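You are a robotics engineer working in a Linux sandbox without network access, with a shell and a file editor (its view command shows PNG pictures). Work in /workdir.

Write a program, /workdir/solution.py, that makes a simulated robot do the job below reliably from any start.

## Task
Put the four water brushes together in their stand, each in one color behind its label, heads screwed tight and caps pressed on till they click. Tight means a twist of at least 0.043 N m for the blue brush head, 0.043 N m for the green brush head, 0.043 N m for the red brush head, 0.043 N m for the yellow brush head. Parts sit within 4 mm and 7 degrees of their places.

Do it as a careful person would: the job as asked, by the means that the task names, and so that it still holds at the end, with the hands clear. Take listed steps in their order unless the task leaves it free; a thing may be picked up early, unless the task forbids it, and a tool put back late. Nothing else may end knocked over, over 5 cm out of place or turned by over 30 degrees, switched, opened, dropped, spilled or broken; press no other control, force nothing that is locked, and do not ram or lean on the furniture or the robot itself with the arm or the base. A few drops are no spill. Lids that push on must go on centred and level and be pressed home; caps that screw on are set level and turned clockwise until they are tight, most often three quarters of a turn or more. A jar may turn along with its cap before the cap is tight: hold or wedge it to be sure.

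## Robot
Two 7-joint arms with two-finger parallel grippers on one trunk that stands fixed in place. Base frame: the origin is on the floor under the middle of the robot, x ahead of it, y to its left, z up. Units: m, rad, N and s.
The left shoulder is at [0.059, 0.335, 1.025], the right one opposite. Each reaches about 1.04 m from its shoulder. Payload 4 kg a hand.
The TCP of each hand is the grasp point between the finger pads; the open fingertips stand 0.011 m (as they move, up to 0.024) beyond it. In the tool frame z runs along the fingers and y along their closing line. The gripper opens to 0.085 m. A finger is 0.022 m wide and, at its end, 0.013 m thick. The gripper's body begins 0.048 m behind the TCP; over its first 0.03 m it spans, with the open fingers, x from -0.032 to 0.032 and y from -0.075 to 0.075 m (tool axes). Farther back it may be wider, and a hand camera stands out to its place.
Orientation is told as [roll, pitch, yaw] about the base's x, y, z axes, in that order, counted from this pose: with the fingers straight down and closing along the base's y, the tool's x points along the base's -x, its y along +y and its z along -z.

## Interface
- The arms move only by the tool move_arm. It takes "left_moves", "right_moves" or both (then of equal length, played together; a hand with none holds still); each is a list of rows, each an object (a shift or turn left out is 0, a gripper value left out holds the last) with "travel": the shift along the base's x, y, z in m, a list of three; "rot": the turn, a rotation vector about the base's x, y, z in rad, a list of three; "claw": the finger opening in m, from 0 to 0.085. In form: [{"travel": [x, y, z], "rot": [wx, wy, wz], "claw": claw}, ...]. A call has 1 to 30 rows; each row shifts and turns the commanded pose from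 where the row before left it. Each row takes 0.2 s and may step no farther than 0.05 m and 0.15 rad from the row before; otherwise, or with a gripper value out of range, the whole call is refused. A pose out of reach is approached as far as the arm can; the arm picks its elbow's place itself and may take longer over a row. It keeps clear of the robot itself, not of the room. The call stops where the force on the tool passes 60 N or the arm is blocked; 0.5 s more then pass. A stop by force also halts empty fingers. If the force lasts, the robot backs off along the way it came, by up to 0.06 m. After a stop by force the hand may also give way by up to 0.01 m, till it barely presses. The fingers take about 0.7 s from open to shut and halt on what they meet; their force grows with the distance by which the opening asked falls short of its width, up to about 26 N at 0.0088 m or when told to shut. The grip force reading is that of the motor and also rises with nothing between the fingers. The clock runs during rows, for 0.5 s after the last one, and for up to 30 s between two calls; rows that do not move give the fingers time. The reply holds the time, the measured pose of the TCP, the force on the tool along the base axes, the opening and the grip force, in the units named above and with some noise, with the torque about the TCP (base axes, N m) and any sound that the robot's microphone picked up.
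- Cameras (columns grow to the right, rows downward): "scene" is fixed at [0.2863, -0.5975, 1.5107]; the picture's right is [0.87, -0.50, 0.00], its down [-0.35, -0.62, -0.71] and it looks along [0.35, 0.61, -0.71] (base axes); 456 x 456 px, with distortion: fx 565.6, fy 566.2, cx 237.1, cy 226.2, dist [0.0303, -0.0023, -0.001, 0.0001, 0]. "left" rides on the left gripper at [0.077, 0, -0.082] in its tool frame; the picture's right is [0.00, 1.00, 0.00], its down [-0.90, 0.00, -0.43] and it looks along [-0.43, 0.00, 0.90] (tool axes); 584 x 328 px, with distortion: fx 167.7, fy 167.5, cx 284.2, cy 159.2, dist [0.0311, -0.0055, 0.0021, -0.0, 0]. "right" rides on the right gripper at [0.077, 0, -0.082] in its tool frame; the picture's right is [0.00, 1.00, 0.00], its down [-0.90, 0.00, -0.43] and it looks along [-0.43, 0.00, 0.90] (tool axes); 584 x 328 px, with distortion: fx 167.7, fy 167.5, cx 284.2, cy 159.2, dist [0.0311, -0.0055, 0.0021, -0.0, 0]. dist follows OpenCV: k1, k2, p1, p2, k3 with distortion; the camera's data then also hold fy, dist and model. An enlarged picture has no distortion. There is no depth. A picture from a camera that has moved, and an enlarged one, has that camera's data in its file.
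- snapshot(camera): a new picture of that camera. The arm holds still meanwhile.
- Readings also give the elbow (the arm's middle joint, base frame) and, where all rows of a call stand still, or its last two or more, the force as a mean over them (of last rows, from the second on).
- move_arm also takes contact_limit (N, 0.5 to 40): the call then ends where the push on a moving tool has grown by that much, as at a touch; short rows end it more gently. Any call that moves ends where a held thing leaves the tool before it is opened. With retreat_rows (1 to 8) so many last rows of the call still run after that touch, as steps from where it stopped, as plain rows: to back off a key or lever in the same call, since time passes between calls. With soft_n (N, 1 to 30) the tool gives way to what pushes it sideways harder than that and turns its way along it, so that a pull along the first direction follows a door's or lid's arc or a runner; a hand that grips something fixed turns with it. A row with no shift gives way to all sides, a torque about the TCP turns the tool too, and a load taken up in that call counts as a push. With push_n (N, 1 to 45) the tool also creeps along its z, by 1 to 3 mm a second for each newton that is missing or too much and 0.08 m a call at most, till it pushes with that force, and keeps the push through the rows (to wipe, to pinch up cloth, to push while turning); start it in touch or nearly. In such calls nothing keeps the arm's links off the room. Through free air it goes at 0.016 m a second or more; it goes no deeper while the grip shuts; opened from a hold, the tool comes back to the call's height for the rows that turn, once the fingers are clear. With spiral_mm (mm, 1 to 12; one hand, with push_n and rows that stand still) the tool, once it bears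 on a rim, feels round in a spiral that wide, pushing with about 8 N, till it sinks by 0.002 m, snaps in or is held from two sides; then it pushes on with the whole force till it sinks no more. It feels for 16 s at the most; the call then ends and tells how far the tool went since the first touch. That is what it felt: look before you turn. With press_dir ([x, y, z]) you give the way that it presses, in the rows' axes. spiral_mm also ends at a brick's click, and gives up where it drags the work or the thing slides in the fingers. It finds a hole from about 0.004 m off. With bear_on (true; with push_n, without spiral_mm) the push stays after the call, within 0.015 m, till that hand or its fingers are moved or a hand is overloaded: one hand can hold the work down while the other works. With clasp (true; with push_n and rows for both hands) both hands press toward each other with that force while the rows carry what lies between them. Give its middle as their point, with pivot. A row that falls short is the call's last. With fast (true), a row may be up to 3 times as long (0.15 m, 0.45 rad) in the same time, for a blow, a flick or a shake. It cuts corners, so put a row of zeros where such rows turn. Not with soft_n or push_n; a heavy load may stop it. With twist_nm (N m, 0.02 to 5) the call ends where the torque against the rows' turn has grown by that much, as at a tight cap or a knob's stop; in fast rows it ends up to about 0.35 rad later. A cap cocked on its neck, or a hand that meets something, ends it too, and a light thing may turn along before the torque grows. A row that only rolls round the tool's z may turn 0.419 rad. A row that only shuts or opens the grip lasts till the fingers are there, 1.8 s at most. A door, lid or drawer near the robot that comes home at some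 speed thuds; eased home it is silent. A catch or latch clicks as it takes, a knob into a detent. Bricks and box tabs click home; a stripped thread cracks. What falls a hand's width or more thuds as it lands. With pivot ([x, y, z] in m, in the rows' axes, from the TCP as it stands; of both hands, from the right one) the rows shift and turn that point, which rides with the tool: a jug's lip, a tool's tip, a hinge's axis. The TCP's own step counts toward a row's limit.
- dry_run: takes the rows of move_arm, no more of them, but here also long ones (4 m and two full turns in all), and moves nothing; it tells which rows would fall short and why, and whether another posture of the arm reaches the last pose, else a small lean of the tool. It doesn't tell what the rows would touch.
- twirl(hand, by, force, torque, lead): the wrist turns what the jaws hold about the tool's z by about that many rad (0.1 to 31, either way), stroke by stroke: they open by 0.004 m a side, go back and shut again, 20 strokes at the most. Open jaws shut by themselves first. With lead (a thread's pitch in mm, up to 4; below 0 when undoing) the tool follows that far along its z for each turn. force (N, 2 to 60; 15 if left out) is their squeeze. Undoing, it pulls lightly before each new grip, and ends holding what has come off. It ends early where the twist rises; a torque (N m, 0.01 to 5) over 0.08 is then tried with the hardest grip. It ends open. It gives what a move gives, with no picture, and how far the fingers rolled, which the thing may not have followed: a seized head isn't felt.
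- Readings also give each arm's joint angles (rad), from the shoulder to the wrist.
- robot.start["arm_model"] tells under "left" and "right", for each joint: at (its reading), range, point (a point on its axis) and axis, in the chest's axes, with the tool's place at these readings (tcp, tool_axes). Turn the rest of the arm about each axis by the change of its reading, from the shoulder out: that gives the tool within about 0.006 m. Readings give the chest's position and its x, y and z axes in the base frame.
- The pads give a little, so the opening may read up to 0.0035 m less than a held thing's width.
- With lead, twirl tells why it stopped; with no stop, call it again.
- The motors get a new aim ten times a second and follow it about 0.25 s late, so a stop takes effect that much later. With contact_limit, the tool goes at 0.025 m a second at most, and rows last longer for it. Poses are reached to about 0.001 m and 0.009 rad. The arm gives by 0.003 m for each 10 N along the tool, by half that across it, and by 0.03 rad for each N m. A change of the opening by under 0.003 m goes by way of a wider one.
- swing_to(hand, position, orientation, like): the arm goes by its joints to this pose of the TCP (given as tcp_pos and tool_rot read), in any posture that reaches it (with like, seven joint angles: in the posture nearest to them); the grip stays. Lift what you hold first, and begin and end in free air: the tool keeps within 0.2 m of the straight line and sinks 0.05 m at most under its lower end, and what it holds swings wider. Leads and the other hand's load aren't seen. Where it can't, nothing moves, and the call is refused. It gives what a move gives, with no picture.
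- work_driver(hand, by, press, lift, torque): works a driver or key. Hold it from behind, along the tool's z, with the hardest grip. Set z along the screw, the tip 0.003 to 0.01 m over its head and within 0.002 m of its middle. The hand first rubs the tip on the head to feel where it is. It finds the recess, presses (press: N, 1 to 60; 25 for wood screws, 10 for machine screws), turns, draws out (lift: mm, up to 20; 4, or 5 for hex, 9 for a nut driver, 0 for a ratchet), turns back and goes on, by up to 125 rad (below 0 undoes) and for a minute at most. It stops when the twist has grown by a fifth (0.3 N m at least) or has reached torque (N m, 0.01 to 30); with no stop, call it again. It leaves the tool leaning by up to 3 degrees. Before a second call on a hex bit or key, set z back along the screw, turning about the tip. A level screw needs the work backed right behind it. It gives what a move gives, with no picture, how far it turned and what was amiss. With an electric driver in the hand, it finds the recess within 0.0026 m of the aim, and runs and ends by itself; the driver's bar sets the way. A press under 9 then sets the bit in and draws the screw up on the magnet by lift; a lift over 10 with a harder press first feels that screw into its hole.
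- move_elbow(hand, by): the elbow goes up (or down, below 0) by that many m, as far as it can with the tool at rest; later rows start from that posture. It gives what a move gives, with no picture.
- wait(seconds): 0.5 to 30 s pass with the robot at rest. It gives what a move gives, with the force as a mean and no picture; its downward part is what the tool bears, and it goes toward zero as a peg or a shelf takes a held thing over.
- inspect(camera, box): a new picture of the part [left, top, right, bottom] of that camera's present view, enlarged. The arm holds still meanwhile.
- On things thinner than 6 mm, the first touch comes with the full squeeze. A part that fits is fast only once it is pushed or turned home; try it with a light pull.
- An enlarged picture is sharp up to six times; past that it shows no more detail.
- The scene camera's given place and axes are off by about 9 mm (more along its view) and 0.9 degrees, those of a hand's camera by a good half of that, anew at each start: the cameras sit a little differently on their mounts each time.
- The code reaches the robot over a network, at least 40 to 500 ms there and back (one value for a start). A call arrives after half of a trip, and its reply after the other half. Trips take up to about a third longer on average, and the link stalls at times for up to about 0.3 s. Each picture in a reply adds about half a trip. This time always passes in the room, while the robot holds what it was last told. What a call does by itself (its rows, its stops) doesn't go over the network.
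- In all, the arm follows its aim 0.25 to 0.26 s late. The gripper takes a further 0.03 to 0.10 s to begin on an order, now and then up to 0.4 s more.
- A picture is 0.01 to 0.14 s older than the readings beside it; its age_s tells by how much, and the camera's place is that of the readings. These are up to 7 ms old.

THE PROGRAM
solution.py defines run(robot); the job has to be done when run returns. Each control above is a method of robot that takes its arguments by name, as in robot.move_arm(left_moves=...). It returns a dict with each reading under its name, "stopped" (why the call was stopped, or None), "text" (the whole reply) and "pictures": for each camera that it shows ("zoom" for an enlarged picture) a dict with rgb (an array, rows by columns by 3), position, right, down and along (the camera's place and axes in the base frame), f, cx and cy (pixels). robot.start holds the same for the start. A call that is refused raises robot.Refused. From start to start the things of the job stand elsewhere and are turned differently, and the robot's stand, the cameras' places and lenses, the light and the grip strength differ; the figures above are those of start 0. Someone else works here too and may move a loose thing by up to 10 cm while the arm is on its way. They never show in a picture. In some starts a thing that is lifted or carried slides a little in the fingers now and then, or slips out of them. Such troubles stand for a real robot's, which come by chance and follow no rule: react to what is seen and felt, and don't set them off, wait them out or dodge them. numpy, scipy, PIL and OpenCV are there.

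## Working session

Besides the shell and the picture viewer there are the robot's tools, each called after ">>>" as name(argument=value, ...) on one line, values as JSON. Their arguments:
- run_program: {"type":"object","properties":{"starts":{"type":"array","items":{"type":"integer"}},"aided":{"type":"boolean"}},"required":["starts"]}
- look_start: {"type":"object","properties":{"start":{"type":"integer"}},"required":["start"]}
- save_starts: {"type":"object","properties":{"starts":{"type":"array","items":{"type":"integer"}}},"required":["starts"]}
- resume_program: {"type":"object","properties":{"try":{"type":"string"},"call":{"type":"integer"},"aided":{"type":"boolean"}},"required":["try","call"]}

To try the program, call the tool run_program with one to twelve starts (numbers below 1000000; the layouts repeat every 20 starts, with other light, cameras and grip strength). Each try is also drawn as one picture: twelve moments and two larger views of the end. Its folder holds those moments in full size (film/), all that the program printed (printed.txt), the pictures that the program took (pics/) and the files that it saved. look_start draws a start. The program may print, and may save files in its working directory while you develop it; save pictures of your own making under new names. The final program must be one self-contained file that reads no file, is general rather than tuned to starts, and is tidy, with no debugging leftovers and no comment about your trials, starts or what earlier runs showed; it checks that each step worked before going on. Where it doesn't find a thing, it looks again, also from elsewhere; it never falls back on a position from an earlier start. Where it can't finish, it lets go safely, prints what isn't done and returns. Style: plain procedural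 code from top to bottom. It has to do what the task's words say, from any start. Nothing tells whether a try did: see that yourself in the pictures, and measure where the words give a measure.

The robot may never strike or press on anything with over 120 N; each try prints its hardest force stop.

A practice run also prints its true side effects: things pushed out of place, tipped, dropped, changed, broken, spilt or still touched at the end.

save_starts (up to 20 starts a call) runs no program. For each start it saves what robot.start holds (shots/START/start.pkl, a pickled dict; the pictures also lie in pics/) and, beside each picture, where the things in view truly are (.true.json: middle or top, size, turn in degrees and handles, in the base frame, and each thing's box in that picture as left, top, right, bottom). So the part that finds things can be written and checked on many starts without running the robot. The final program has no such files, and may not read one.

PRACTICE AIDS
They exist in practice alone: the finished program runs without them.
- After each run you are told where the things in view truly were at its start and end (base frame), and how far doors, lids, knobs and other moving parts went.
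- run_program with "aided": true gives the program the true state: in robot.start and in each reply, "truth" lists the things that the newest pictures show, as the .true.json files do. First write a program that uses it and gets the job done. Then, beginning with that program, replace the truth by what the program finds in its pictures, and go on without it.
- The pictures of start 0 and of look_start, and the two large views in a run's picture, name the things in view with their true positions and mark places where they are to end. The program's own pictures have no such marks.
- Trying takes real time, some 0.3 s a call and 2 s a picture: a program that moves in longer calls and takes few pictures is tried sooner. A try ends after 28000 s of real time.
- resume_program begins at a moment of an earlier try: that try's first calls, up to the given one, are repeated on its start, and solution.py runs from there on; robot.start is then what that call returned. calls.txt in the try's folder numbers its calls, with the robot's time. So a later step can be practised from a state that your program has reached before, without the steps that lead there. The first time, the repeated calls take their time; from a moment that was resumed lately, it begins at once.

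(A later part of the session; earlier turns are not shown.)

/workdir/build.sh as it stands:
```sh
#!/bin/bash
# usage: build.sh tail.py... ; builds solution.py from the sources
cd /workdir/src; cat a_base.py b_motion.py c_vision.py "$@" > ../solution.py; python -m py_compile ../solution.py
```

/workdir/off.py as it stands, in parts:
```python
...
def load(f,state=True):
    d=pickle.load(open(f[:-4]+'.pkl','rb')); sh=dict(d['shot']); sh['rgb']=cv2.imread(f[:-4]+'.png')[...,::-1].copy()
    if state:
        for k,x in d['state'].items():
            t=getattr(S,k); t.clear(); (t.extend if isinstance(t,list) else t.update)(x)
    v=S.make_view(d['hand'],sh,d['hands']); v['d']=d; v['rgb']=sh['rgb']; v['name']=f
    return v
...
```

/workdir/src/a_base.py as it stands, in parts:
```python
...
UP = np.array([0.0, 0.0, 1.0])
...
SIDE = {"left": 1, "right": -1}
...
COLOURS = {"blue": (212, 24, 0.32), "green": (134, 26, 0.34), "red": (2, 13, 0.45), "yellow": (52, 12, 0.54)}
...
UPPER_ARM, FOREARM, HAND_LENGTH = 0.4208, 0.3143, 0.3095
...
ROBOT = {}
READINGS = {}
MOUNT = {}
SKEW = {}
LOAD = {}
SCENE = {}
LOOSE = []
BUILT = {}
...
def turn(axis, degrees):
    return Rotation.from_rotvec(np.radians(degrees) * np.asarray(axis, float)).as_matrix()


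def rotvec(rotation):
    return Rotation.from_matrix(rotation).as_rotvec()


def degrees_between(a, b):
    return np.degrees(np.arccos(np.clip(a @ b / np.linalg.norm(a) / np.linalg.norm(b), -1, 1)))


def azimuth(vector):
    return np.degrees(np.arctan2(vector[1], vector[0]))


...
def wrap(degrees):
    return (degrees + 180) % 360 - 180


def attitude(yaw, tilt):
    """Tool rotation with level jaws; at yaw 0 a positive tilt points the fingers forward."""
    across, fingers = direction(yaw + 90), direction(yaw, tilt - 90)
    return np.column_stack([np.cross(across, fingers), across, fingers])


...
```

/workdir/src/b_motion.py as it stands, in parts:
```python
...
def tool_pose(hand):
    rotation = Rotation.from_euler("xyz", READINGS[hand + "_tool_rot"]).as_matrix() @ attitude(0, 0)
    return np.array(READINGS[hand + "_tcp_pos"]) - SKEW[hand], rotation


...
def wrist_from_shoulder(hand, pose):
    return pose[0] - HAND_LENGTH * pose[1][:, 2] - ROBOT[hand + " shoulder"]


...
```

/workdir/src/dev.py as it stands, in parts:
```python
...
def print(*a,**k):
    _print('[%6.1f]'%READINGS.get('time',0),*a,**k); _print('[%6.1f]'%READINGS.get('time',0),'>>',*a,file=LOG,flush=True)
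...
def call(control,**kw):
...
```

View /workdir/v/a.png

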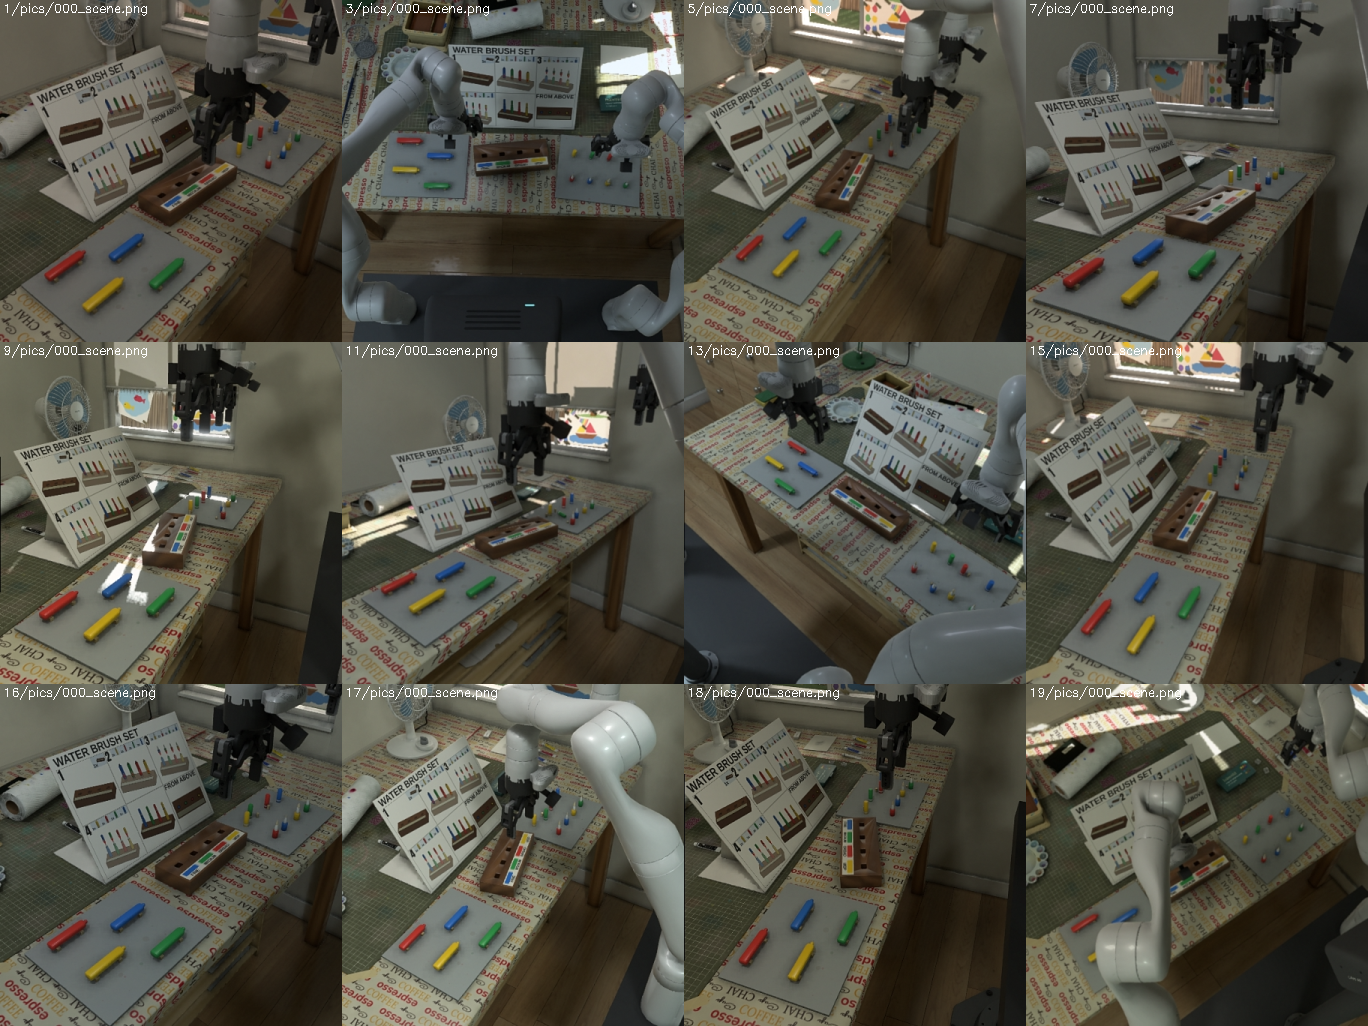

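```bash
cd /workdir && cat > src/z_swing.py <<'E'

def begin(robot):
    ROBOT["link"] = robot
    READINGS.update(robot.start)
    SCENE.clear(); LOOSE.clear()
    SCENE["table"] = 0.76
    BUILT.update(dict.fromkeys(COLOURS, 0))
    for hand in SIDE:
        shoulder = robot.start["arm_model"][hand]["point"][1]
        ROBOT[hand + " shoulder"] = robot.start["chest position"] + shoulder @ np.array(robot.start["chest axes"])
        MOUNT[hand], SKEW[hand], LOAD[hand] = np.zeros(7), np.zeros(3), None

def posture(hand, pose, flip=False):
    wrist = wrist_from_shoulder(hand, pose)
    span = np.clip(np.linalg.norm(wrist), 0.2, UPPER_ARM + FOREARM - 1e-6)
    lift = np.degrees(np.arccos((span**2 + UPPER_ARM**2 - FOREARM**2)/(2*span*UPPER_ARM)))
    bend = np.degrees(np.arccos((span**2 - UPPER_ARM**2 - FOREARM**2)/(2*UPPER_ARM*FOREARM)))
    lean = degrees_between(UP, wrist) - lift
    forearm = turn(UP, azimuth(wrist)) @ turn([0,1,0], lean + bend)
    a,b,c = Rotation.from_matrix(forearm.T @ pose[1] @ turn(UP,180)).as_euler("ZYZ", degrees=True)
    if flip: a,b,c=wrap(a+180),-b,wrap(c+180)
    s = -SIDE[hand]
    return np.array([s*azimuth(wrist), lean, 0, bend, -s*a, b, -s*c])

def sw(h,p,yaw,tilt,flip=False):
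    pose=(np.array(p),attitude(yaw,tilt)); q=posture(h,pose,flip); q0=np.degrees(READINGS[h+'_joint angles']); t0=READINGS['time']; p0=tool_pose(h)
    try:
        r=call('swing_to',hand=h,position=list(p),orientation=Rotation.from_matrix(pose[1]@attitude(0,0).T).as_euler('xyz').tolist(),like=np.radians(q).tolist())
    except Setback as e:
        print(h,'like',q.round(),'dq',(q-q0).round(),e); return
    n=tool_pose(h); q1=np.degrees(READINGS[h+'_joint angles'])
    extra=[l for l in r.get('text','').split('\n') if not l.startswith(('left_','right_','chest','time','stopped in')) and 'joints allow' not in l]
    print(h,'like',q.round(),'got-like',(q1-q).round(),'maxdq %.0f norm %.0f dist %.2f dt %.1f'%(abs(q1-q0).max(),np.linalg.norm(q1-q0),np.linalg.norm(p0[0]-n[0]),READINGS['time']-t0),'err',(1000*(n[0]-pose[0])).round(1),(1000*rotvec(n[1]@pose[1].T)).round(),r['stopped'],extra)

def run(robot):
    begin(robot)
    sw('right',[.45,-.36,1.0],-120,0)
    sw('right',[.45,-.36,1.0],-140,0)
    sw('right',[.45,-.36,1.0],-300,0)
    sw('right',[.55,-.30,.86],-180,-20)
    sw('left',[.55,.30,.86],270,-35)
    sw('left',[.55,.30,.815],270,-35)
    sw('left',[.55,.30,.86],270,-35)
    sw('left',[.55,.10,.90],0,55)
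    sw('left',[.55,.10,.90],0,55,True)
    sw('left',[.55,.30,.86],270,-35)
    sw('left',[.55,.10,.90],0,55,True)
    sw('left',[.55,.10,.90],180,-55)
    sw('left',[.55,.10,.90],180,-55,True)
    sw('left',[.45,.36,1.0],120,0)
    sw('right',[.55,.10,.92],-100,-20)
    sw('right',[.55,.10,.92],-210,-20)
    sw('right',[.55,.10,.92],-100,-20)
    sw('right',[.55,.10,.925],-100,-20)
E
./build.sh z_swing.py dev.py; python - <<'E'
import pickle,numpy as np,sys
sys.path.insert(0,'/workdir')
from scipy.spatial.transform import Rotation as R
np.set_printoptions(precision=4,suppress=True,linewidth=200)
for s in range(0,20,3):
    d=pickle.load(open(f'/workdir/shots/{s}/start.pkl','rb'))
    for h in ('left','right'):
        Q=R.from_euler('xyz',d[h+'_tool_rot']).as_matrix()@np.diag([-1,1,-1]); p=d['pictures'][h]
        print(s,h,Q.T@(np.array(p['position'])-d[h+'_tcp_pos']),Q.T@p['along'],p['rgb'].shape,round(p['f'],1),d['chest position'])
E
```

```text
0 left [ 0.0771 -0.001  -0.0822] [-0.431  -0.0002  0.9024] (328, 584, 3) 167.7 [-0.0001, -0.0003, 1.0248]
0 right [ 0.0764 -0.0002 -0.0816] [-0.4307 -0.0005  0.9025] (328, 584, 3) 167.7 [-0.0001, -0.0003, 1.0248]
3 left [ 0.076  -0.0006 -0.082 ] [-0.429  -0.0011  0.9033] (328, 584, 3) 167.7 [-0.0001, -0.0001, 1.025]
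3 right [ 0.0762  0.0001 -0.0814] [-0.4297 -0.0006  0.903 ] (328, 584, 3) 167.7 [-0.0001, -0.0001, 1.025]
6 left [ 0.078   0.0004 -0.0821] [-0.43   -0.0011  0.9028] (328, 584, 3) 167.7 [0.0, 0.0, 1.0248]
6 right [ 0.0776 -0.0008 -0.0818] [-0.4305 -0.0002  0.9026] (328, 584, 3) 167.7 [0.0, 0.0, 1.0248]
9 left [ 0.0758  0.0008 -0.0822] [-0.4301 -0.0005  0.9029] (328, 584, 3) 167.7 [0.0, 0.0001, 1.0247]
9 right [ 0.0769  0.0006 -0.0818] [-0.4295  0.0005  0.9031] (328, 584, 3) 167.7 [0.0, 0.0001, 1.0247]
12 left [ 0.0773  0.0009 -0.0822] [-0.4318  0.0004  0.902 ] (328, 584, 3) 167.7 [0.0001, 0.0002, 1.0249]
12 right [ 0.0777  0.0001 -0.0815] [-0.4323 -0.0001  0.9017] (328, 584, 3) 167.7 [0.0001, 0.0002, 1.0249]
15 left [ 0.0777 -0.0002 -0.0824] [-0.43   -0.0015  0.9029] (328, 584, 3) 167.7 [0.0001, -0.0001, 1.0248]
15 right [ 0.0771 -0.0004 -0.0817] [-0.4296 -0.002   0.9031] (328, 584, 3) 167.7 [0.0001, -0.0001, 1.0248]
18 left [ 0.078   0.0001 -0.0819] [-0.4304 -0.001   0.9027] (328, 584, 3) 167.7 [-0.0001, 0.0001, 1.0248]
18 right [ 0.0771 -0.0008 -0.0815] [-0.4311 -0.001   0.9023] (328, 584, 3) 167.7 [-0.0001, 0.0001, 1.0248]
```

>>> run_program(starts=[4], aided=true)

```text
start 4: the program ran to its end; ended at 120 s after 18 calls; force stops 0; side effects: none; picture: runs/013_start4/film.png
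truly, at the start (base frame, m): water brush stand middle [0.567, 0.012, 0.781], turned -86.0 degrees; blue brush barrel middle [0.605, 0.251, 0.782], turned 0.0 degrees; green brush barrel middle [0.497, 0.251, 0.782], turned 0.0 degrees; red brush barrel middle [0.659, 0.361, 0.782], turned 0.0 degrees; yellow brush barrel middle [0.551, 0.361, 0.782], turned 0.0 degrees; blue brush head middle [0.528, -0.27, 0.792], turned -90.0 degrees; blue brush cap middle [0.63, -0.384, 0.789], turned -57.0 degrees; green brush head middle [0.528, -0.39, 0.793], turned -90.0 degrees; green brush cap middle [0.629, -0.258, 0.789], turned -44.0 degrees; red brush head middle [0.528, -0.21, 0.795], turned -90.0 degrees; red brush cap middle [0.618, -0.33, 0.789], turned -90.0 degrees; yellow brush head middle [0.515, -0.334, 0.794], turned 29.0 degrees; yellow brush cap middle [0.618, -0.21, 0.789], turned -90.0 degrees; brush head board middle [0.578, -0.3, 0.771], turned -90.0 degrees; brush barrel board middle [0.578, 0.3, 0.768], turned -90.0 degrees; water brush leaflet middle [0.822, 0.0, 0.895], turned -90.0 degrees
truly, at the end (base frame, m): water brush stand middle [0.582, 0.029, 0.781], turned -91.0 degrees; blue brush barrel middle [0.605, 0.251, 0.782], turned 0.0 degrees; green brush barrel middle [0.497, 0.251, 0.782], turned 0.0 degrees; red brush barrel middle [0.659, 0.361, 0.782], turned 0.0 degrees; yellow brush barrel middle [0.551, 0.361, 0.782], turned 0.0 degrees; blue brush head middle [0.528, -0.27, 0.792], turned -90.0 degrees; blue brush cap middle [0.63, -0.384, 0.789], turned -57.0 degrees; green brush head middle [0.528, -0.39, 0.793], turned -90.0 degrees; green brush cap middle [0.629, -0.258, 0.789], turned -44.0 degrees; red brush head middle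 [0.528, -0.21, 0.795], turned -90.0 degrees; red brush cap middle [0.618, -0.33, 0.789], turned -90.0 degrees; yellow brush head middle [0.515, -0.334, 0.794], turned 29.0 degrees; yellow brush cap middle [0.618, -0.21, 0.789], turned -90.0 degrees; brush barrel board middle [0.578, 0.3, 0.768], turned -90.0 degrees; water brush leaflet middle [0.822, 0.0, 0.895], turned -90.0 degrees; brush head board middle [0.578, -0.3, 0.771], turned -90.0 degrees
truly, parts that move: watercolour set lid turns from 0 (shut) to 184 (open) degrees: -0 at the start, -0 to -0 on the way, -0 at the end
r [0.3 0.3 0.1] [2. 4. 1.] None []
[  36.8] left like [  24.   45.    0.   86.   35.   68. -132.] got-like [-2. -0. -1.  0.  1.  0.  0.] maxdq 275 norm 279 dist 0.30 dt 14.7 err [ 0.1 -0.3  0.1] [-2.  2. -3.] None []
[  37.9] left like [  24.   49.    0.   88.   36.   64. -136.] got-like [-0. -0.  1.  0. -1. -1.  1.] maxdq 5 norm 8 dist 0.05 dt 1.1 err [ 0.2 -0.3 -0.2] [ 0.  2. -5.] None []
[  39.1] left like [  24.   45.    0.   86.   35.   68. -132.] got-like [-2. -0. -2.  0.  1.  0. -0.] maxdq 6 norm 8 dist 0.05 dt 1.2 err [0.3 0.1 0.5] [-4.  2. -3.] None []
[  47.6] left like [ 45.  34.   0. 128. 122.  43.  19.] got-like [-2. -0. -2.  0.  1.  1. -0.] maxdq 152 norm 183 dist 0.20 dt 8.5 err [-0.5  0.2  0.2] [-4.  2.  5.] None []
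[  58.3] left like [  45.   34.    0.  128.  -58.  -43. -161.] got-like [-2. -0. -2.  1.  1. -1.  0.] maxdq 180 norm 269 dist 0.00 dt 10.7 err [0.4 0.3 0.4] [ 0. -0.  0.] None []
[  65.1] left like [  24.   45.    0.   86.   35.   68. -132.] got-like [-2. -0. -2.  0.  2. -0. -1.] maxdq 112 norm 156 dist 0.20 dt 6.8 err [ 0.2  0.1 -0.2] [-2. -4. -0.] None []
[  71.6] left like [  45.   34.    0.  128.  -58.  -43. -161.] got-like [-2. -0. -1.  0.  1.  0.  0.] maxdq 111 norm 155 dist 0.20 dt 6.5 err [ 0.  -0.2  0.6] [ 1.  6. -2.] None []
[  81.5] left like [  45.   34.    0.  128.  122.   43. -161.] got-like [-4.  0. -4.  0.  1.  2.  1.] maxdq 180 norm 200 dist 0.00 dt 9.9 err [ 0.3 -0.3 -0.4] [-1. -0. -1.] None []
[  92.3] left like [ 45.  34.   0. 128. -58. -43.  19.] got-like [-0. -0.  1.  1.  2.  1. -1.] maxdq 179 norm 267 dist 0.00 dt 10.8 err [-0.5  0.1 -0.3] [-1. -0. -1.] None []
[  98.7] left like [-4. 14.  0. 99.  0. 67. 64.] got-like [-0.  0.  1. -0. -0. -0.  1.] maxdq 109 norm 144 dist 0.30 dt 6.4 err [ 0.3  0.1 -0.1] [ 1. -2.  2.] None []
[ 102.9] right like [ 35.  43.   0.  70. -17.  54.  54.] got-like [-1. -0. -2.  1.  1. -1. -0.] maxdq 65 norm 95 dist 0.40 dt 4.2 err [ 0.1  0.5 -0.5] [-0.  0.  3.] None []
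[ 110.8] right like [ 51.  51.   0.  54.  21.  73. -86.] got-like [ 0. -1.  1.  2. -1. -1.  1.] maxdq 139 norm 147 dist 0.00 dt 7.9 err [-0.3  0.3 -0.4] [ 2. -0. -1.] None []
[ 118.7] right like [ 35.  43.   0.  70. -17.  54.  54.] got-like [-1. -0. -1.  1.  1. -0. -0.] maxdq 139 norm 147 dist 0.00 dt 7.9 err [ 0.2  0.2 -0.4] [-2.  0.  1.] None []
[ 119.7] right like [ 35.  43.   0.  69. -17.  55.  53.] got-like [-1. -1. -1.  1.  1. -0. -0.] maxdq 1 norm 1 dist 0.01 dt 1.0 err [-0.3  0.   0. ] [-3.  1.  1.] None []
```

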